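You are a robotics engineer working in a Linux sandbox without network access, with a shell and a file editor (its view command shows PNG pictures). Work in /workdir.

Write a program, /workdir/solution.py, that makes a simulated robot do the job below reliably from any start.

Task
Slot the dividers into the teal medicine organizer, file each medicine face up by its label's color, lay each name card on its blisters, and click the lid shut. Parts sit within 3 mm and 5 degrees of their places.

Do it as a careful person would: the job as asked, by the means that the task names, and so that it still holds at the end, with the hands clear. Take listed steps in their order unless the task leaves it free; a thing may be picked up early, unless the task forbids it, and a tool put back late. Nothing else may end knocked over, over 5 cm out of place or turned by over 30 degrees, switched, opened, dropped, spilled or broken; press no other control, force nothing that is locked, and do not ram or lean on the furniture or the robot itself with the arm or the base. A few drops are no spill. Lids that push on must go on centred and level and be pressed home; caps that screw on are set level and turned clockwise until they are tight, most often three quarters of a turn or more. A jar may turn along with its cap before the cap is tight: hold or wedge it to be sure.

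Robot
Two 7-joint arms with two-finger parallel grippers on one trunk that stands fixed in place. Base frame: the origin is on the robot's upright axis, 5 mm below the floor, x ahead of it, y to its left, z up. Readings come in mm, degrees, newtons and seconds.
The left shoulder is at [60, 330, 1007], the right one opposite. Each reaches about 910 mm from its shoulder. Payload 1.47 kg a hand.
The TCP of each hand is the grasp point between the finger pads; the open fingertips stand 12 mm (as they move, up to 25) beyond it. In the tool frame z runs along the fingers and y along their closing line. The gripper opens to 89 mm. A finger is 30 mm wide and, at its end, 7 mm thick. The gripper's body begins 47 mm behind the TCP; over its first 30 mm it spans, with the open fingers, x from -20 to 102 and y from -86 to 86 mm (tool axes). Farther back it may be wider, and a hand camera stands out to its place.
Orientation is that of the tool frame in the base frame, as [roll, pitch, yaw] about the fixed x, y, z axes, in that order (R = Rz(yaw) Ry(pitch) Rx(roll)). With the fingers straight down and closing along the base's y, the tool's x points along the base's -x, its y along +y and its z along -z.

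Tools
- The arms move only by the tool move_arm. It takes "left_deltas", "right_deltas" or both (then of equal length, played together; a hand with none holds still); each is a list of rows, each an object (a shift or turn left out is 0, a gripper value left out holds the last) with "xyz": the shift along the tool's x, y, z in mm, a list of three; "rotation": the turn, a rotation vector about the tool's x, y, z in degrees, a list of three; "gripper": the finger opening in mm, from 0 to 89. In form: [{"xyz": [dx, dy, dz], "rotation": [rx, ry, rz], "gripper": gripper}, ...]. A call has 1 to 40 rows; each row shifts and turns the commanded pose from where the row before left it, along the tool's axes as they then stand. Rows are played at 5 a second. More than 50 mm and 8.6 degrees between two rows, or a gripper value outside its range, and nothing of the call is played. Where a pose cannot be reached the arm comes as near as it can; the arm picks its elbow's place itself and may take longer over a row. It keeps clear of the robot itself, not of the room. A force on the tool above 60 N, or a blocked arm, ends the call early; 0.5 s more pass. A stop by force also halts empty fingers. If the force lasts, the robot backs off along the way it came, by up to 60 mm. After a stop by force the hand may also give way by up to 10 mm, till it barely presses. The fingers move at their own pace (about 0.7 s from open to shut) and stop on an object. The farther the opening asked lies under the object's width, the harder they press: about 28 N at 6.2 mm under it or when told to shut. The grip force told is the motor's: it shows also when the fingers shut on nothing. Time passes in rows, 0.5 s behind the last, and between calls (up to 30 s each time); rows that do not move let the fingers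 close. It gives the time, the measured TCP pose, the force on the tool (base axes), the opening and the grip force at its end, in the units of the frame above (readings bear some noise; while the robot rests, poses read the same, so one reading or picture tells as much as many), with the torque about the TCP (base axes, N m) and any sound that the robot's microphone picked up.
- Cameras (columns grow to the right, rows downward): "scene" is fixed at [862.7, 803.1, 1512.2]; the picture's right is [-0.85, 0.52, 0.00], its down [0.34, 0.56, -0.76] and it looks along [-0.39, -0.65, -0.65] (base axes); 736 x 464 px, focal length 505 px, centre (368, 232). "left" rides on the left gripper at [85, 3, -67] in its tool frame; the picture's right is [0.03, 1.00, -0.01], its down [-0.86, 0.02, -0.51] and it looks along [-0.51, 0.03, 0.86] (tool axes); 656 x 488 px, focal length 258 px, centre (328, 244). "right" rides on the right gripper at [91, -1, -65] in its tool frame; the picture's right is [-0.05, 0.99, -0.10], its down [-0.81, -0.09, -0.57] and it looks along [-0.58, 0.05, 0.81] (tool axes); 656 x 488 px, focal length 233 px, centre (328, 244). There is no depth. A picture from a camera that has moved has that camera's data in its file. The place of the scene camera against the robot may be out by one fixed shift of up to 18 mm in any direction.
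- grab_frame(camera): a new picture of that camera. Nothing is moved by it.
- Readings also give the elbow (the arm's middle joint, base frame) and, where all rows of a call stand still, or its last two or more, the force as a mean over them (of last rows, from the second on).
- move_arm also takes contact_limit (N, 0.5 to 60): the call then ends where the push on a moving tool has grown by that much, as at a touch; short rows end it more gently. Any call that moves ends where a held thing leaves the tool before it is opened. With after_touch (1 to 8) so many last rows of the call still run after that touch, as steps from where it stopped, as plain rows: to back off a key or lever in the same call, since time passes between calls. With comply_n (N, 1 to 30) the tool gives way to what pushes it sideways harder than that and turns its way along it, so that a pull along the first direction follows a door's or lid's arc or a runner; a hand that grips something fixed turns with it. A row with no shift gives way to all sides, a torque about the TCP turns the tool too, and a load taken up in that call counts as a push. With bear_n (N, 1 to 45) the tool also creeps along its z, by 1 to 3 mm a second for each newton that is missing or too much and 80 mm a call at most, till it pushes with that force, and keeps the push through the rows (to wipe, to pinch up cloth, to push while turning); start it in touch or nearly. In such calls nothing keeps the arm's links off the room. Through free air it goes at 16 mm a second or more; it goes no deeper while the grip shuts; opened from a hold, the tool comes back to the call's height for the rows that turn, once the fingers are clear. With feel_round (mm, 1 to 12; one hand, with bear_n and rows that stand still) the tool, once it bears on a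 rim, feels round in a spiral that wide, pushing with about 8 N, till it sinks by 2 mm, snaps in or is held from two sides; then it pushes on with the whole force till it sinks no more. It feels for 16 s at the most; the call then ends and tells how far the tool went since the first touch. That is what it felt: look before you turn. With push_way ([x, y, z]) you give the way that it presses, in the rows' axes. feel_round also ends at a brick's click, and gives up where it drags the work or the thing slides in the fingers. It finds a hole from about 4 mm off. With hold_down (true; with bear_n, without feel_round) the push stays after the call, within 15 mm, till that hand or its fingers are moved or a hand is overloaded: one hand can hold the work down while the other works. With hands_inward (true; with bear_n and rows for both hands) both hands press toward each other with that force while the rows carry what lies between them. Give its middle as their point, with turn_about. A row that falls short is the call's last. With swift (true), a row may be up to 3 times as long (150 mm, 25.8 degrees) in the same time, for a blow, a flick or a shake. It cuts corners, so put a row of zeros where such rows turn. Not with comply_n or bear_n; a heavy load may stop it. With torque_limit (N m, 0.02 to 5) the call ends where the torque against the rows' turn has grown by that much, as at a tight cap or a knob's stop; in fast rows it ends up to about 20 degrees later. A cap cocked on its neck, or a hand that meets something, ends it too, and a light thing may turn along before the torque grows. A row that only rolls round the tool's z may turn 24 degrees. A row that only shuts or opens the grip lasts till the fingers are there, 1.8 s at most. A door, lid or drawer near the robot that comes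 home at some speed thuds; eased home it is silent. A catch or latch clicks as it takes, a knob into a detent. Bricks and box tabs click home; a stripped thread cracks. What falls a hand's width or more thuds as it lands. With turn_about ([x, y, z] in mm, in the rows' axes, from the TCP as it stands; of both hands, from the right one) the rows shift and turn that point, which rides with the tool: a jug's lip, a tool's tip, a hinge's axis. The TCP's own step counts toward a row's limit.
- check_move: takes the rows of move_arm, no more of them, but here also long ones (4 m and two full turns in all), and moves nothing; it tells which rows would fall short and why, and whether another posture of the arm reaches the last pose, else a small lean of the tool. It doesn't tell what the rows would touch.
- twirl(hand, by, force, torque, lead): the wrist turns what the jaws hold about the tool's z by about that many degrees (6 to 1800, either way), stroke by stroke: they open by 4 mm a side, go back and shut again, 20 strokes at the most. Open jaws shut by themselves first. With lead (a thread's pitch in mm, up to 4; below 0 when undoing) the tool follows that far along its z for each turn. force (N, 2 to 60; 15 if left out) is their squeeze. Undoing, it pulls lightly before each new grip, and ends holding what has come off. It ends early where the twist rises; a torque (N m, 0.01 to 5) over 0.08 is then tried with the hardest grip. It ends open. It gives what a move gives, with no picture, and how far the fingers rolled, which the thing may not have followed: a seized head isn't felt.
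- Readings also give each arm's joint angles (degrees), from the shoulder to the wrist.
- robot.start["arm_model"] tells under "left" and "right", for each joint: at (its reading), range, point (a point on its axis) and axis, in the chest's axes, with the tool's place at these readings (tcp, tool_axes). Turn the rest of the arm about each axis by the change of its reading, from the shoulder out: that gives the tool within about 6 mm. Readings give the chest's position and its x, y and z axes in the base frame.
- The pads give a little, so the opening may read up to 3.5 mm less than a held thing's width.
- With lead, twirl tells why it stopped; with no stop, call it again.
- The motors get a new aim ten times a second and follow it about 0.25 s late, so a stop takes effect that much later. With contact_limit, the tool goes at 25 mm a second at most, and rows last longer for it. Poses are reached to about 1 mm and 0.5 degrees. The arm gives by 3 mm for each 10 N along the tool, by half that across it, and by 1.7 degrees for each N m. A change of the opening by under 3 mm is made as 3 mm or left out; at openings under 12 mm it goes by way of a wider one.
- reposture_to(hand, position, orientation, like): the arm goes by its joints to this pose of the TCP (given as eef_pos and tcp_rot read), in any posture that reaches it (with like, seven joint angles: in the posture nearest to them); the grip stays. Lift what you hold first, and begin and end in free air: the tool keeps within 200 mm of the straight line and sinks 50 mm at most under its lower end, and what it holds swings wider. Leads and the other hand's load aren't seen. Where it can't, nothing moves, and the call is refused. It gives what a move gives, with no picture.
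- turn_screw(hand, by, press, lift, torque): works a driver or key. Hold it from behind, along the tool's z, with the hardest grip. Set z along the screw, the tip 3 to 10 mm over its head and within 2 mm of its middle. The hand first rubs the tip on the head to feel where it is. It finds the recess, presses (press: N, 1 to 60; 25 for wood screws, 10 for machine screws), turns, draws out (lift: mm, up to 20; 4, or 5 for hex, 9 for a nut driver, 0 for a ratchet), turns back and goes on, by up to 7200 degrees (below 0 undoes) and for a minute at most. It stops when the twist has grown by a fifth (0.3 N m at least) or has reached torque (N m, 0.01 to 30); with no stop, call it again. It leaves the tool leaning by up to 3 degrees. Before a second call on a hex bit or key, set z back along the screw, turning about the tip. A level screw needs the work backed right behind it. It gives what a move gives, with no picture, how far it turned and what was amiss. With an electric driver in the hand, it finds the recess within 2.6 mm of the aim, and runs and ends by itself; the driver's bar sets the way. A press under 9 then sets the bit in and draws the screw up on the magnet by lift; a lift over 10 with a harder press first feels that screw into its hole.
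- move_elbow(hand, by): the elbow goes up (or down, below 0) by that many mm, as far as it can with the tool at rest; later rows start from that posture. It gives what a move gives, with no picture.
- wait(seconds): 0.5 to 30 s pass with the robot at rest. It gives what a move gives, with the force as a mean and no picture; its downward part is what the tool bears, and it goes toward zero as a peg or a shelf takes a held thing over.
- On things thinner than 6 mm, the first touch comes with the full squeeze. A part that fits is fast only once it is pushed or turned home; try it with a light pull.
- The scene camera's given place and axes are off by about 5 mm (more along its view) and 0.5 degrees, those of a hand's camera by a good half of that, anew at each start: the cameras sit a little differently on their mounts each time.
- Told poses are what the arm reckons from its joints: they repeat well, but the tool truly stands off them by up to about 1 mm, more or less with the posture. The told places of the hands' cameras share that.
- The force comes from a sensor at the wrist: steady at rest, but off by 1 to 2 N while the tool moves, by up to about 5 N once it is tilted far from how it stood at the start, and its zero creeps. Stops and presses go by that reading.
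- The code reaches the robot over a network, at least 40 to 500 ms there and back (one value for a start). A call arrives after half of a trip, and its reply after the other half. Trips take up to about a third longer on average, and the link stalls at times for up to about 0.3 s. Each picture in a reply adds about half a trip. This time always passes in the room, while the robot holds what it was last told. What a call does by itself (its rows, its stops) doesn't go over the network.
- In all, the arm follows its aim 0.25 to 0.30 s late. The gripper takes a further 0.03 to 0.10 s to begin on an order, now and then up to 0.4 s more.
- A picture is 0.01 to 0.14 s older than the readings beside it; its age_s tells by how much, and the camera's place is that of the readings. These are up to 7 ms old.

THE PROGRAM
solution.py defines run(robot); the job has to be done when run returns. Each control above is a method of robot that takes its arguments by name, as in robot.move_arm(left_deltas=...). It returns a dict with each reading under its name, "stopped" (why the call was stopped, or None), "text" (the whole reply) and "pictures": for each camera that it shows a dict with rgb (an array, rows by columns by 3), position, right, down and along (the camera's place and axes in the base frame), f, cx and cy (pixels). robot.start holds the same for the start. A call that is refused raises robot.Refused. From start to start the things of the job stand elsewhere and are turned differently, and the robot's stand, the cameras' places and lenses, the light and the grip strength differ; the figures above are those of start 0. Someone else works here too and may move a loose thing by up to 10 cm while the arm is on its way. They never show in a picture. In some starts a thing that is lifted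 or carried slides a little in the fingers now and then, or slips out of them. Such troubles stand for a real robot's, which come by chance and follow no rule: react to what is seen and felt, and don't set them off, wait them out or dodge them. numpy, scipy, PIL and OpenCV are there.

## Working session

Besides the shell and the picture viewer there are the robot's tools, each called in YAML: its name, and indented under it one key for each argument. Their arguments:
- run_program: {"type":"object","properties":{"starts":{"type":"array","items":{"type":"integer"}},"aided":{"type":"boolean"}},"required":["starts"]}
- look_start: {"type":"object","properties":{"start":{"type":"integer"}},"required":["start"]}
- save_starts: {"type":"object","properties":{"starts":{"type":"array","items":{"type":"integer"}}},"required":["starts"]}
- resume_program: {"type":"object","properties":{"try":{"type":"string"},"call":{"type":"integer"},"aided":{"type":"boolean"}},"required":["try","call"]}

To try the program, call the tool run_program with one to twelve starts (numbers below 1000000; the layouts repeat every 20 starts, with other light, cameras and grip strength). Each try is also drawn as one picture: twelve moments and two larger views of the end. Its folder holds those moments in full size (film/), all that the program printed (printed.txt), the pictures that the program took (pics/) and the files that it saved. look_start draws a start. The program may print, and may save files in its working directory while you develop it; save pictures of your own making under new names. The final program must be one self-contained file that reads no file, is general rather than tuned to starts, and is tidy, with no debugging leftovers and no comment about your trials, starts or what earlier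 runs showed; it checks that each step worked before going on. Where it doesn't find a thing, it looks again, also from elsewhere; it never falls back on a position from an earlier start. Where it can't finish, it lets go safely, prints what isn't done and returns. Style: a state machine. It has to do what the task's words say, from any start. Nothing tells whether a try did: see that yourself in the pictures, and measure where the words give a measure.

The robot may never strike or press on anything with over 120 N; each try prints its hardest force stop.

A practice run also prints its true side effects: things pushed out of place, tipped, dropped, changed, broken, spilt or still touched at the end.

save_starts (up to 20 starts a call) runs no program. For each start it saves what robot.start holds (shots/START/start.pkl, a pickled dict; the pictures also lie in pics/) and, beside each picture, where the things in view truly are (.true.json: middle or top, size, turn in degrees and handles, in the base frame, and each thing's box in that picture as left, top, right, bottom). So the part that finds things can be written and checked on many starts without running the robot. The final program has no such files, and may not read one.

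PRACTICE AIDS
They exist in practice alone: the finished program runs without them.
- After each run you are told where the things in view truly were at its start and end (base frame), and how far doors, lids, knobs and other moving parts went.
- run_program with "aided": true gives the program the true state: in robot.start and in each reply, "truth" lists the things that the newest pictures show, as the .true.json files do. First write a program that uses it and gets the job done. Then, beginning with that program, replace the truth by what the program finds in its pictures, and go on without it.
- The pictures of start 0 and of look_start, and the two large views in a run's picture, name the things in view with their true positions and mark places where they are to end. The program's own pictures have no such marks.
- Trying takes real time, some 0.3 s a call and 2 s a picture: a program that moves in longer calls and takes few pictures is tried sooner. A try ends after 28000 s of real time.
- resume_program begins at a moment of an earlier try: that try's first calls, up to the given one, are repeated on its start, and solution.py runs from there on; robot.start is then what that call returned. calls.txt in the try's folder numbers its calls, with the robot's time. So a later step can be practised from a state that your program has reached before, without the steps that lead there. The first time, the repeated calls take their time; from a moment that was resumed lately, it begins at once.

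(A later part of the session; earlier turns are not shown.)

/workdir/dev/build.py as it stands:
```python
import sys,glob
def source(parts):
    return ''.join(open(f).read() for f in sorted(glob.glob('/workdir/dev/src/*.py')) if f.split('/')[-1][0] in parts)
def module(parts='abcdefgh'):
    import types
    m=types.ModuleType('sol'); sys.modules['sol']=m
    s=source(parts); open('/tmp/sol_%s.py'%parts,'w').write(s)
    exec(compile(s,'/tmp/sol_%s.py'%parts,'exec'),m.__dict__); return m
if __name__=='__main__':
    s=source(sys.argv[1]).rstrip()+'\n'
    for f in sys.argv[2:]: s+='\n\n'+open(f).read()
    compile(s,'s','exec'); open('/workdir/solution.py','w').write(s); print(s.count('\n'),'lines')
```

```bash
cd /workdir && sed -n 1,290p dev/src/h_job.py
```

```text
# --------------------------------------------------------------------------
# The job, as a state machine
# --------------------------------------------------------------------------

class State(enum.Enum):
    """Each value names the method of Job that does the step and gives the next state."""
    LOCATE = "locate"
    SURVEY = "survey"
    SEARCH = "search"
    CHOOSE = "choose"
    DRAG = "drag"
    APPROACH = "approach"
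    GRASP = "grasp"
    HAND_OVER = "hand_over"
    CARRY = "carry"
    PLACE = "place"
    CHECK = "check"
    SWING_LID = "swing_lid"
    LATCH = "latch"
    LET_GO = "let_go"
    RETIRE = "retire"
    END = "end"


# Rounds of looking: x, and y to the arm's side, in the organizer's frame; distance; twist.
TOURS = (((20, 0, 150, 45), (-40, 260, 180, 40), (20, 330, 180, 80),
          (80, 330, 180, 160), (130, 190, 180, 160), (-30, 60, 150, 120)),
         ((0, 30, 150, 80), (-40, 200, 180, 60), (130, 260, 180, 40),
          (20, 330, 180, 120), (90, 190, 180, 160), (-20, 90, 150, 150)),
         ((-20, -20, 150, 110), (-90, 150, 190, 40), (0, 420, 220, 60),
          (120, 330, 200, 120), (-100, 330, 180, 140), (20, 70, 150, 50)))

# Where a divider is tried along its slot, by how often the slot has refused one.
NUDGES = 0, 0, 2.5, -2.5, 0, 4.5, -4.5


class Job:
    MAX_TRIES = 12      # for one errand
    MAX_LID_TRIES = 10
    MAX_SETBACKS = 25

    def __init__(self, robot):
        self.robot = robot
        self.arms = [Arm(robot, "left"), Arm(robot, "right")]
        self.eyes = {arm: Eye(robot, arm) for arm in self.arms}
        self.tours = {arm: itertools.cycle(TOURS) for arm in self.arms}
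        self.scene = Scene()
        self.arm = self.arms[0]     # the one at work
        self.errand = self.thing = self.plan = None
        self.held = None            # the grip that holds the thing
        self.latched = False
        self.setbacks = self.lid_tries = self.pursuits = 0

    def run(self):
        state = State.LOCATE
        while state is not State.END:
            try:
                state = getattr(self, state.value)()
            except (Setback, self.robot.Refused) as setback:
                print(f"{state.value}: {setback}")
                self.setbacks += 1
                given_up = self.setbacks > self.MAX_SETBACKS + 2
                state = (State.END if state is State.RETIRE
                         else State.RETIRE if given_up else State.LET_GO)
        undone = [str(e) for e in self.scene.errands if not e.done] + ["lid"] * (not self.latched)
        if not self.scene.errands:
            print("Nothing is done: the organizer and its labels were not made out.")
        elif undone:
            print("Not done: " + ", ".join(undone))
        else:
            print("The organizer is filled and shut.")

    # ---- moving

    def heed(self, stopped):
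        if stopped and SLIPPED in stopped:
            self.held = None
            raise Setback(f"the {self.errand} slipped out of the fingers")
        return stopped

    def move(self, path, opening=None, **options):
        """A move that nothing should stop."""
        if stopped := self.heed(self.arm.follow(path, opening, **options)):
            raise Setback(stopped)

    def feel(self, path, limit, step=5.0):
        """A slow move; tells whether a touch ended it."""
        return bool(self.heed(self.arm.feel(path, limit, step)))

    def route(self, target, opening=None):
        arm = self.arm
        movers = [*gripper_blocks(arm.opening)]
        if opening is not None:
            movers += [*gripper_blocks(opening)]
        if self.held and self.held.arm is arm:
            movers.append(inv(self.held.hold) @ self.thing.kind.block)
        hands = [a.pose @ gripper_blocks(a.opening) for a in self.arms if a is not arm]
        obstacles = np.concatenate([self.scene.obstacles(but=self.held and self.thing), *hands])
        return plan_route(arm, target, np.array(movers), self.scene, obstacles)

    def travel(self, target, opening=None):
        """Takes the working hand through free air to the target."""
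        self.move(self.route(target, opening), opening, rest=1)
        if apart(self.arm.pose, target) > 10:
            raise Setback(f"the {self.arm.name} hand fell short")

    def park(self, arm):
        """Takes a hand out of the way, and there straightens an arm that has wound itself up."""
        self.arm, height = arm, self.scene.counter + 260
        target = arm.pose_at(np.array([*arm.shoulder[:2] + (240, 210 * arm.side), height,
                                       np.clip(arm.stance[3], 60, 300), 0, 0]))
        if apart(arm.pose, target) > 30:
            self.move(self.route(target), rest=1)
        if arm.winding > 20 and arm.pose[2, 3] > height - 35:
            arm.unwind(target)

    def use(self, arm):
        """Sets an arm to work, with the other one parked."""
        for other in sorted(self.arms, key=lambda other: other is not self.arm):
            if other is not arm or (arm.winding > 55 and not self.held):
                self.park(other)
        self.arm = arm

    def withdraw(self):
        if self.arm.pose[2, 3] < self.scene.counter + 230:
            self.arm.feel([backed_off(self.arm.pose, 3), backed_off(self.arm.pose)], 12)

    # ---- looking

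    def look(self):
        view = self.eyes[self.arm].look()
        if self.held:
            load = view.tool @ inv(self.held.hold) @ swollen(self.thing.kind.block, 2)
            return view.behind([load])
        return view

    def track_organizer(self, *views):
        """Takes the organizer's pose from some views, if they show it plainly."""
        fit = fit_organizer(views, self.scene)
        plain = fit.share > 0.5 and fit.count > 80
        if plain:
            self.scene.box = fit.pose
        return plain

    def aside(self, tool, *seen):
        """A clear pose near a tool's pose, and far from those seen from, for one more picture."""
        obstacles, gripper = self.scene.obstacles(), gripper_blocks(60)
        offsets = [(x, y, 25) for x in (-45, 0) for y in (-50, 50)] + [(0, 0, 50)]
        poses = [shift(*moved(turn("z", heading(tool)), offset)) @ tool for offset in offsets]
        return min(poses, key=lambda pose: (
            self.arm.strain(pose) + crowding(clearance(pose @ gripper, obstacles), 15)
            - min(apart(pose, other) for other in (tool, *seen)) / 5
            + apart(pose, self.arm.pose) / 100))

    def examine(self, poses, opening=None):
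        """Measures the thing from the poses in turn till it is plain; tells whether it was."""
        scene, thing, views = self.scene, self.thing, []
        for pose in poses:
            if pose is not self.arm.pose:
                self.travel(pose, opening)
            views.append(self.look())
            if len(views) < 2:
                continue
            if scene.contains(thing.pose):
                self.track_organizer(*(view.behind([thing.block]) for view in views))
            screened = [view.behind(scene.obstacles(but=thing, lid=False)) for view in views]
            if fit := (measure_fallen if thing.fallen else measure)(screened, thing, scene):
                thing.pose = fit.pose
                return True
        return False

    def vantage(self, arm, point, distance, twist):
        """A pose whose fingers point at the point, leaning no more than the reach asks for."""
        obstacles, gripper = self.scene.obstacles(), gripper_blocks(89)
        axis = turn("z", arm.azimuth(point) - 90)[:2, 0]
        for lean, extra in itertools.product(range(0, 50, 5), (0, 40, 80)):
            pose = backed_off(arm.pose_at(np.array([*point, twist, *axis * lean])), distance + extra)
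            if arm.strain(pose) < 4 and clearance(pose @ gripper, obstacles) > 15:
                return pose
        return None

    def tour(self, arm):
        """Pictures of the organizer and of the counter on an arm's side of it."""
        self.use(arm)
        views = []
        for x, y, distance, twist in next(self.tours[arm]):
            pose = self.vantage(arm, moved(self.scene.box, (x, y * arm.side, 0)), distance, twist)
            if pose is not None:
                self.travel(pose, 89)
                views.append(self.look())
                if len(views) == 1:
                    self.track_organizer(views[0])
        if not views:
            raise Setback(f"the {arm.name} hand cannot get over the work")
        return views

    def take_stock(self, views, fallen=False):
        """Notes the lid's angle and the things that are still to be filed; tells if all are seen."""
        scene = self.scene
        scene.lid = lid_angle(views, scene.box)
        views = [view.behind(scene.box @ ORGANIZER) for view in views]
        scene.things = scene.loose(HOLDER)
        wanted = collections.Counter((e.kind, e.colour) for e in scene.errands if not e.done)
        for (kind, colour), count in wanted.items():
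            filed = [e for e in scene.errands if e.done and e.kind is kind]
            loose = [thing for thing in find_things(views, kind, colour, scene)
                     if all(scene.offset(thing.pose, e)[0] > 10 for e in filed)][:count]
            if fallen and kind is DIVIDER:
                loose = with_fallen(views, loose, scene)[:count]
            scene.things += loose
            wanted[kind, colour] -= len(loose)
        if holder := find_holder(views, scene):
            scene.things = [thing for thing in scene.things if thing.kind is not HOLDER] + [holder]
        return not wanted.total()

    def accept(self, thing, errand):
        """Ticks an errand off if its thing was set down by hand and sits in its place."""
        distance, angle = self.scene.offset(thing.pose, errand)
        allowance = 1 + 0.15 * max(0, errand.placings - 1)
        if (errand.set_down and errand.wants(thing)
                and distance < 2.2 * allowance and angle < 4.2 * allowance):
            errand.done = True
            self.scene.things.remove(thing)
            if distance > 3 or angle > 5:
                print(f"The {errand} stays {distance:.1f} mm and {angle:.0f} degrees off its place.")
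        return errand.done

    # ---- gripping

    def reach_in(self, grip, tool):
        """Brings the open fingers round the thing; beside a flat one they go down to the ground."""
        arm = grip.arm
        touched = (self.feel([backed_off(tool, STANDOFF - 15), backed_off(tool, 8)], 4)
                   or self.feel([backed_off(tool, -9 * grip.flat)], 3, 2 if grip.flat else 4))
        if touched and (inv(tool) @ arm.pose)[2, 3] < -3:
            self.scene.shunned.append(tool)
            raise Setback(f"the hand met something on its way to the {self.errand}")
        if grip.flat:
            growth = fingertip(grip.width + 3) - fingertip(arm.opening)
            self.move([backed_off(arm.pose, growth)], grip.width + 3, rest=1)
            self.feel([backed_off(arm.pose, -4)], 3, step=1)

    def shut_on(self, grip):
        """Shuts the fingers on the thing, on a delicate one by small steps."""
        arm, kind, width = grip.arm, self.thing.kind, grip.width
        if kind.gentle:
            for opening in np.arange(width - 0.55, width - 2.5, -0.2):
                arm.grip(opening + 4, opening)
                if arm.squeeze >= kind.gentle:
                    break
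        else:
            arm.grip(max(0, width - (4 if grip.flat else 2)))
        if not arm.pinches(width):
            arm.grip(grip.opening)
            self.scene.shunned.append(arm.pose)
            raise Setback(f"the fingers missed the {self.errand}")

    def take(self, grip, pose):
        """Takes the thing, which is at that pose, with a grip."""
        tool = pose @ grip.hold
        self.reach_in(grip, tool)
        self.shut_on(grip)
        error = (inv(tool) @ grip.arm.pose)[:3, 3]
        self.held = replace(grip, hold=grip.hold @ shift(error[0], 0, error[2] * (not grip.flat)))
        self.errand.set_down, self.pursuits = False, 0

    def open_hand(self):
        self.arm.grip(release_opening(self.held.width))
        self.held = None

    def put_back(self):
        """Sets the thing down where it was taken; should that fail, next time under the hand."""
        grip, thing = self.held, self.thing
        tool = thing.pose @ grip.hold
        thing.pose = raised(grip.arm.pose, tool[2, 3] - grip.arm.pose[2, 3]) @ inv(grip.hold)
        self.use(grip.arm)
        if norm((tool - grip.arm.pose)[:2, 3]) > 5:
            self.travel(backed_off(tool))
        self.feel([tool], 4)
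        self.open_hand()

    def seated_tool(self):
        """The tool's pose with the thing in its seat."""
        nudge = NUDGES[self.errand.refusals % len(NUDGES)] * (self.thing.kind is DIVIDER)
        return self.scene.box @ shift(nudge) @ self.plan.seat @ self.held.hold

    def follow_organizer(self):
        self.pursuits += 1
        if self.pursuits > 3:
            raise Setback("the organizer does not stay put")
```

```bash
cd /workdir && sed -n 291,560p dev/src/h_job.py
```

```text
        return State.CARRY

    # ---- states: finding the things

    def locate(self):
        """Finds the organizer roughly, moving the hands only at their height."""
        views = [eye.first for eye in self.eyes.values()]
        stations = itertools.product(((330, -150), (380, 60), (260, -250)), self.arms)
        while (fit := max(map(find_organizer, views), key=lambda fit: fit.count)).pose is None:
            (ahead, outward), self.arm = next(stations, ((0, 0), self.arm))
            if not ahead:
                return State.END
            stance, arm = self.arm.stance, self.arm
            station = np.array([*arm.shoulder[:2] + (ahead, outward * arm.side), *stance[2:]])
            arm.follow([arm.pose_at(s) for s in np.linspace(stance, station, 8)[1:]], rest=1)
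            views = [self.look()]
            arm.follow([arm.pose_at(s) for s in np.linspace(station, stance, 8)[1:]])
        self.scene.box = fit.pose
        return State.SURVEY

    def survey(self):
        """Tunes both cameras, reads the labels and finds the things."""
        scene, views = self.scene, []
        for arm, eye in self.eyes.items():
            own = self.tour(arm)
            if not eye.find_mount(own):
                raise Setback(f"the {arm.name} camera does not make out its fingers")
            box = find_organizer(own[0]).pose
            if box is None:
                raise Setback(f"the {arm.name} camera does not make out the organizer")
            eye.balance(own[0], box)
            scene.box, scene.labels = box, read_labels(own[0], box) or scene.labels
            self.track_organizer(own[0])
            views += own
        if not scene.labels:
            raise Setback("the labels cannot be read")
        scene.errands = list_errands(scene.labels)
        return State.CHOOSE if self.take_stock(views) else State.SEARCH

    def search(self):
        """Looks round, from ever more places, till all things are seen that are still loose."""
        views = []
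        for _ in TOURS:
            for arm in sorted(self.arms, key=lambda arm: arm is not self.arm):
                views += self.tour(arm)
            if self.take_stock(views, fallen=True):
                break
        return State.CHOOSE

    def choose(self):
        """Picks the next errand of the stage in hand; what lies astray in the organizer is first."""
        scene = self.scene
        for errand in scene.errands:
            any(errand.done or self.accept(thing, errand) for thing in list(scene.things))
        pending = [e for e in scene.errands if not e.done]
        waiting = [e for e in pending if e.stage == pending[0].stage and e.tries < self.MAX_TRIES]
        if not waiting:
            return State.RETIRE if pending else State.SWING_LID
        pairs = [(errand, thing) for errand in waiting[:1 if waiting[0].kind is DIVIDER else None]
                 for thing in scene.things if errand.wants(thing)]
        pairs = [pair for pair in pairs if scene.contains(pair[1].pose)] or pairs
        options = [(plan, errand, thing) for errand, thing in pairs
                   if (plan := plan_errand(self.arms, thing, errand, scene))]
        if options:
            self.plan, self.errand, self.thing = min(options, key=lambda option: (
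                not scene.astray(option[2]),
                option[0].cost + 20 * (option[0].grips[0].arm is not self.arm)))
            self.errand.tries += 1
            awkward = self.thing.fallen and self.plan.cost > 115
            return State.DRAG if awkward and self.errand.tries % 3 else State.APPROACH
        waiting[0].tries += 3
        for self.errand, self.thing in pairs:
            if self.thing.fallen:
                return State.DRAG
        print(f"choose: no {waiting[0]} is seen where a hand can take it")
        return State.SEARCH

    # ---- states: filing one thing

    def drag(self):
        """Slides a fallen thing with the fingertips to where they can get round it."""
        arm, (start, end) = plan_drag(self.arms, self.thing, self.scene)
        self.use(arm)
        self.travel(raised(start), 0)
        if self.feel([raised(start, 40), raised(start, -8)], 3, step=3):
            self.move([raised(end, arm.pose[2, 3] - end[2, 3])], step=3, bear_n=4)
        self.move([raised(arm.pose)], step=15)
        return State.SEARCH

    def approach(self):
        """Measures the thing from beside its standoff and from there."""
        grip, thing, expected = self.plan.grips[0], self.thing, self.thing.pose
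        self.use(grip.arm)
        standoff = backed_off(expected @ grip.hold)
        beside = self.aside(standoff)
        if not self.examine([beside, standoff, self.aside(standoff, beside)], grip.opening):
            print(f"approach: the {self.errand} is not where it was")
            return State.SEARCH
        if (self.accept(thing, self.errand)
                or apart(thing.pose, expected) > 7 or askew(thing.pose, expected) > 10):
            return State.CHOOSE
        if apart(self.arm.pose, standoff) > 10:
            self.travel(standoff)
        return State.GRASP

    def grasp(self):
        self.take(self.plan.grips[0], self.thing.pose)
        lifted = raised if self.scene.contains(self.thing.pose) else backed_off
        self.move([lifted(self.arm.pose, distance) for distance in (5, 15, STANDOFF)], step=25)
        if not self.thing.kind.gentle and not self.arm.pinches(self.held.width):
            self.heed(SLIPPED)
        return State.HAND_OVER if self.plan.meetings else State.CARRY

    def hand_over(self):
        """Passes the thing to the other hand, which takes it from another side."""
        giver, taker, thing, plan = self.held, self.plan.grips[1], self.thing, self.plan
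        self.travel(plan.meetings[0] @ giver.hold)
        pose, self.arm = giver.arm.pose @ inv(giver.hold), taker.arm
        self.travel(backed_off(pose @ taker.hold), taker.opening)
        self.take(taker, pose)
        thing.pose = thing.pose @ giver.hold @ inv(taker.hold)      # should it have to be put back
        plan.grips, plan.meetings, self.arm = plan.grips[1:], plan.meetings[1:], giver.arm
        self.arm.grip(giver.opening)
        self.move([backed_off(self.arm.pose)], step=12)
        self.use(taker.arm)
        return State.HAND_OVER if plan.meetings else State.CARRY

    def carry(self):
        """Brings the thing over its seat, and sees from there where the organizer now stands."""
        self.travel(raised(self.seated_tool()))
        if not self.track_organizer(self.look()):
            self.travel(raised(self.seated_tool(), 2 * STANDOFF))
            if not self.track_organizer(self.look()):
                raise Setback("the organizer is not where it was")
        if apart(raised(self.seated_tool()), self.arm.pose) < 7:
            return State.PLACE
        return self.follow_organizer()

    def place(self):
        """Lowers the thing, and lets go if it is down and the organizer has stayed put."""
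        arm, scene, tool = self.arm, self.scene, self.seated_tool()
        self.move([raised(tool, 50)], step=10)
        self.feel([raised(tool, 45), tool], 7 if self.thing.kind is DIVIDER else 4)
        fit = refine([self.look()], organizer_model(scene), scene.box)
        short = arm.pose[2, 3] - tool[2, 3]
        shifted = fit.share < 0.3 or apart(fit.pose, scene.box) > 5
        if shifted or short > 10:
            self.move([raised(arm.pose, STANDOFF - short)], step=10)
            if shifted:
                return self.follow_organizer()
            self.errand.refusals += 1
            raise Setback(f"the {self.errand} does not go down to its seat")
        self.open_hand()
        self.errand.set_down = True
        self.errand.placings += 1
        self.move([raised(arm.pose, height) for height in (4, 12, 26, STANDOFF)], rest=1)
        return State.CHECK

    def check(self):
        """Measures how the thing sits; one that is off its place is taken up again."""
        thing, above = self.thing, self.arm.pose
        thing.pose = self.scene.box @ level(*self.errand.seat[:3, 3], heading(self.plan.seat))
        beside = self.aside(above)
        if not self.examine([above, beside, self.aside(above, beside)]):
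            print(f"check: the {self.errand} is not seen in its place")
            return State.SEARCH
        if not self.accept(thing, self.errand):
            print(f"check: the {self.errand} is off its place")
        return State.CHOOSE

    # ---- states: the lid, and the end

    def swing_lid(self):
        """Takes the lid's edge loosely between the fingers and leads it down."""
        scene = self.scene
        self.lid_tries += 1
        arm, poses = plan_swing(self.arms, scene)
        self.use(arm)
        self.travel(poses[0], 80)
        self.track_organizer(self.look())
        arm, poses = plan_swing([arm], scene)
        self.travel(poses[0])
        for opening, path in ((80, poses[1:3]), (24, poses[3:4]), (24, poses[4:])):
            if arm.feel(path, 6, opening=opening):
                raise Setback("the lid does not swing freely")
        self.move([backed_off(arm.pose, 45)], step=6)
        scene.lid = 3
        return State.LATCH

    def over_lid(self, x, height):
        """The pose with the shut fingertips so high over the middle line of the shut lid."""
        arm, point = self.arm, self.scene.box @ shift(x, 0, LID_TOP + fingertip(0) + height)
        return min((point @ turn("z", yaw) @ DOWN for yaw in (-90, 90)),
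                   key=lambda pose: abs(arm.posture(pose)[1] - arm.stance[3]))

    def feel_lid(self):
        """How far the lid stands above its shut height; None if it is not over the organizer."""
        arm, clicks = self.arm, self.arm.clicks
        self.travel(self.over_lid(-55, 25))
        if not self.feel([self.over_lid(-55, -9)], 3, step=2):
            return None
        if arm.clicks and not clicks:       # a light catch has taken under the mere touch
            return self.feel_lid()
        return arm.pose[2, 3] - self.over_lid(-55, 0)[2, 3]

    def press_lid(self, gape):
        """Presses over the catch, a little harder each time, till it clicks."""
        arm = self.arm
        self.move([self.over_lid(x, gape + 4) for x in (-55, -69)], step=10)
        idle, clicks = arm.support, arm.clicks
        for _ in range(20):
            if arm.push(2.5) or arm.clicks > clicks or arm.support - idle > 52:
                break
        arm.push(-0.6 * max(arm.support - idle, 5))
        self.move([self.over_lid(-69, 20)], step=10)

    def latch(self):
        """Feels that the lid is down, presses it home, and feels that it stays there."""
        scene, arm = self.scene, self.arm
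        self.lid_tries += 1
        self.use(arm)
        self.travel(self.over_lid(-60, 80), 0)
        scene.lid = 3
        self.track_organizer(self.look())
        gape = ajar = self.feel_lid()
        if ajar is not None and (3.2 if arm.clicks else -5) < ajar < 12:
            self.press_lid(ajar)
            gape = self.feel_lid()
        self.move([self.over_lid(-55, 30), self.over_lid(-60, 80)], rest=1)
        if gape is None:
            scene.lid = 100
            print("latch: the lid is not down")
            return State.SEARCH if self.lid_tries < self.MAX_LID_TRIES else State.RETIRE
        pressed = scene.box
        self.track_organizer(self.look())
        if gape > max(3.2, ajar - 4.5) or apart(pressed, scene.box) > 15:
            raise Setback("the lid has not clicked shut")
        self.latched = True
        return State.RETIRE

    def let_go(self):
        """After a setback: puts a held thing back and draws the hand away."""
        if self.held:
            if self.arm is not self.held.arm:
                self.withdraw()
            self.put_back()
        self.withdraw()
        if self.setbacks > self.MAX_SETBACKS or self.lid_tries >= self.MAX_LID_TRIES:
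            return State.RETIRE
        if self.lid_tries:
            return State.LATCH
        return State.SEARCH if self.scene.errands else State.SURVEY

    def retire(self):
        for arm in sorted(self.arms, key=lambda arm: arm is not self.arm):
            self.park(arm)
        return State.END


def run(robot):
    Job(robot).run()
```

```bash
cd /workdir/dev && cat logged.py truth.py | head -150; (time python3 t_plan.py 2>&1 | tail -8)
```

```text
import pickle, builtins, copy, traceback, time as _time
class Logged:
    def __init__(s,r):
        s.r=r; s.start=r.start; s.Refused=r.Refused; s.f=open('log.txt','w'); s.n=0; s.pics=[]; s.job=None; s.state=''
    def w(s,*a): builtins.print(*a,file=s.f,flush=True)
    def move_arm(s,**k):
        s.n+=1; l=(inject(s,k) if 'inject' in globals() else None) or s.r.move_arm(**k); h='left' if 'left_deltas' in k else 'right'; rows=k[h+'_deltas']
        f=lambda v:' '.join('%.1f'%x for x in v)
        s.w('%3d %5.1f %s n%-2d'%(s.n,l['time_s'],h[0],len(rows)),f(l[h+'_eef_pos']),'|',f(l[h+'_tcp_rot']),'| F',f(l[h+'_force']),'| g',f([r['gripper'] for r in rows if 'gripper' in r]),'o',l[h+'_opening'],l[h+'_gripper_force'],'el %.0f j %.0f %.0f %.0f %.0f tw %.0f'%(l[h+'_elbow'][2],*np.take(l[h+'_joint angles'],[0,1,2,4]),l[h+'_joint angles'][6]+180),' '.join('%s=%s'%(a[:4],b) for a,b in k.items() if 'deltas' not in a),'STOP '+l['stopped'][11:].replace('the force on the tool changed by as much as was asked','force').replace('the commanded pose is now the measured one','')[:90] if l['stopped'] else '')
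        for ln in l['text'].split('\n'):
            if not ln.startswith(('time_s','left_','right_','chest','truth','stopped in','stops so far')) and 'joints allow' not in ln: s.w('      TEXT',ln[:200])
        return l
    def __getattr__(s,name):
        def call(**k):
            s.n+=1; l=getattr(s.r,name)(**k); s.w('%3d'%s.n,name,str(k)[:80],l.get('stopped')); return l
        return call
    def grab_frame(s,camera):
        s.n+=1; l=s.r.grab_frame(camera=camera); j=s.job
        s.pics.append(dict(eyes={a.name:(e.mount,e.gains) for a,e in j.eyes.items()},n=s.n,cam=camera,state=s.state,truth=l.get('truth'),opening=j.arm.opening if j.arm else 89,tool=j.arm.pose if j.arm else None,holding=bool(j.held),hold=j.held.hold if j.held else j.plan.grips[0].hold if j.plan else None,
            errand=j.scene.errands.index(j.errand) if j.errand else None,thing=j.thing.pose if j.thing else None,box=j.scene.box,lid=j.scene.lid,
            things=[(t.kind.name,t.colour,t.pose) for t in j.scene.things],errands=[(e.kind.name,e.colour,e.seat,e.done) for e in j.scene.errands]))
        s.w('%3d pic'%s.n,camera); return l
def run(robot):
    global print
    if 'RESUME' in globals(): robot.start['pictures']={c:robot.grab_frame(camera=c)['pictures'][c] for c in('left','right')}
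    L=Logged(robot); job=L.job=Job(L)
    if 'RESUME' in globals(): RESUME(job)
    def print(*a): L.w('PRINT',*a); builtins.print(L.n,' '.join(map(str,a))[:90] if 'Trace' not in str(a) and 'File' not in str(a) else a[0])
    for st in State:
        if hasattr(job,st.value):
            def wrapped(f=getattr(job,st.value),name=st.value):
                L.state=name; t=_time.process_time()
                if name!='choose': L.w('--',name,job.errand if name=='approach' else '', 'cost %.0f lean %.0f'%(job.plan.cost,tilt(job.thing.pose@job.plan.grips[0].hold@DOWN)) if name=='approach' else '')
                return f()
            setattr(job,st.value,wrapped)
    for a in job.arms:
        def follow(path,*x,a=a,f=a.follow,**k):
            r=f(path,*x,**k); L.w('      err',np.round((inv(path[-1])@a.pose)[:3,3],1),np.round(spin_of(inv(path[-1])@a.pose),1)); return r
        a.follow=follow
    global fit_organizer,measure,measure_fallen
    def fo(views,scene,f=fit_organizer):
        r=f(views,scene); B=true_box(L.pics[-1]['truth'] or [])
        L.w('      BOX %.2f %d'%(r.share,r.count),'moved %.1f'%apart(r.pose,scene.box),*([] if B is None else ['E',np.round((inv(B)@r.pose)[:3,3],1),round(heading(inv(B)@r.pose),1)])); return r
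    def rep(tag,r,kind,colour):
        T=[t for t in true_things(L.pics[-1]['truth'] or []) if t.kind is kind and t.colour==colour]
        if r is None: return L.w('     ',tag,kind.name,None)
        E=inv(min(T,key=lambda t:apart(t.pose,r.pose)).pose)@r.pose if T else None
        L.w('     ',tag,kind.name,'%.2f %d'%(r.share,r.count),'off %.1f %.1f'%job.scene.offset(r.pose,job.errand),*([] if E is None else ['E',np.round(E[:3,3],1),round(wrap(heading(E),180),1)*(not kind.round)]))
    def me(views,thing,scene,f=measure):
        r=f(views,thing,scene); rep('FIT' if L.state=='approach' else 'CHK',r,thing.kind,thing.colour); return r
    fit_organizer,measure,measure_fallen=fo,me,(lambda *a,f=measure_fallen:me(*a,f=f) if L.state=="approach" else f(*a))
    try: job.run()
    except Exception: print(traceback.format_exc()[-600:])
    else:
        T=robot.grab_frame(camera='scene').get('truth'); B=true_box(T or [])
        if B is not None:
            sc=Scene(box=B); o=[]
            for t in true_things(T):
                if t.kind is not HOLDER: o.append((*min(sc.offset(t.pose,e) for e in job.scene.errands if e.wants(t)),t.tilt,t.colour[:2]+t.kind.name[0]))
            o.sort(reverse=True); L.w('END',o); builtins.print('END n%d'%len(o),*('%s %.1f'%(x[3],x[0]) for x in o[:3]),'yaw %.0f tilt %d'%(max(x[1] for x in o),max(x[2] for x in o)))
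    finally:
        pickle.dump(dict(pics=L.pics,start={k:v for k,v in robot.start.items() if k!='pictures'}),open('log.pkl','wb'))
NAMES={'divider holder':(HOLDER,'wood'),'white divider':(DIVIDER,'white'),'cold and cough carton':(CARTON,'red'),'antacid tub':(TUB,'purple'),'lip gel pot':(POT,'yellow'),
 'blue blister bundle':(BUNDLE,'blue'),'green blister bundle':(BUNDLE,'green'),'pink blister bundle':(BUNDLE,'pink'),
 'cramp relief card':(CARD,'blue'),'gas relief card':(CARD,'green'),'allergy relief card':(CARD,'pink')}
TRUE_CELLS={'pink':(0,0),'green':(0,1),'blue':(0,2),'yellow':(1,0),'purple':(1,1),'red':(1,2)}
def true_box(truth):
    for t in truth:
        if t['name']=='teal medicine organizer': return level(*t['centre'][:2],(t['centre'][2]+sum(t['foot_top_z']))/3-21,t['yaw']+90)@shift(.5)
def true_things(truth):
    out=[]
    for t in truth:
        if t['name'] in NAMES:
            k,c=NAMES[t['name']]
            th=Thing(k,c,level(*t['centre'][:2],(t['centre'][2]+sum(t['foot_top_z']))/3,0 if k.round else t['yaw']+(90 if k is DIVIDER else 0))); th.tilt=t['tilt']; out.append(th)
    return out
def true_errands():
    E=[Errand(DIVIDER,'white',shift(x,y,FLOOR+18),0) for x in ROWS[::-1] for y in SLOTS[::-1]]
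    for c,k in MEDICINES.items():
        r,col=TRUE_CELLS[c]; E.append(Errand(k,c,level(ROWS[r],COLUMNS[col],FLOOR+k.size[2]/2,-90),1))
    for c,k in MEDICINES.items():
        r,col=TRUE_CELLS[c]
        if k is BUNDLE: E.append(Errand(CARD,c,level(ROWS[r],COLUMNS[col],FLOOR+21.2+.75,-90),2))
    return E
12 2.7s carr [ 4. -0.  0.] b27 l c62 l20 g1.9
13 2.8s carr [4. 0. 0.] b28 l c26 l0 g18.7
14 2.5s carr [  0.  -6. 180.] b28 l c32 l0 g7.9
15 3.4s carr [ 4. -0.  0.] b28 l c25 l0 g9.6
16 3.0s carr [   0.    6. -180.] b28 l c26 l0 g18.7
17 2.6s carr [  0.  -6. 180.] b28 l c26 l0 g16.6
18 2.7s carr [   0.    6. -180.] b28 l c27 l0 g18.7
19 3.2s carr [4. 0. 0.] b28 l c25 l0 g18.7 | namg r c33 l25 g4.7
real	0m30.817s
user	0m56.735s
sys	0m0.123s
```

```bash
cd /workdir/dev && (time python3 t_meas.py '027_*,028_*' approach 2>&1 | tail -12)
```

```text
divider 65 [0.68 0.74 0.78 0.78 0.79] [ 0.32 -0.03 -0.  ] [0.8  0.67 0.02] [2.91 2.09 0.13]
carton 16 [0.39 0.47 0.49 0.52 0.53] [ 0.04 -0.01  0.03] [0.61 0.48 0.12] [1.24 1.18 0.4 ]
tub 19 [0.59 0.61 0.63 0.63 0.64] [-0.1  -0.07 -0.  ] [0.74 0.46 0.01] [1.63 0.99 0.05]
pot 17 [0.4  0.41 0.43 0.49 0.54] [-0.3   0.22 -0.05] [0.53 0.62 0.26] [1.37 1.22 0.8 ]
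blister bundle 50 [0.5  0.71 0.73 0.76 0.77] [-0.11 -0.05 -0.07] [0.7  0.64 0.16] [2.17 1.38 0.37]
name card 17 [0.61 0.69 0.71 0.73 0.74] [ 0.08 -0.13 -0.01] [0.98 0.56 1.06] [2.05 0.86 2.26]
('027_start420', 223, 'name card', True, np.float64(0.6857142857142857), array([-2.05, -0.68,  2.26]), array([-2.91,  0.69, -0.92]))
('027_start429', 50, 'divider', True, None, None, None)
real	0m19.534s
user	0m35.089s
sys	0m1.324s
```

```bash
cd /workdir && python3 dev/build.py abcdefgh dev/truth.py dev/logged.py
```

```text
2054 lines
```

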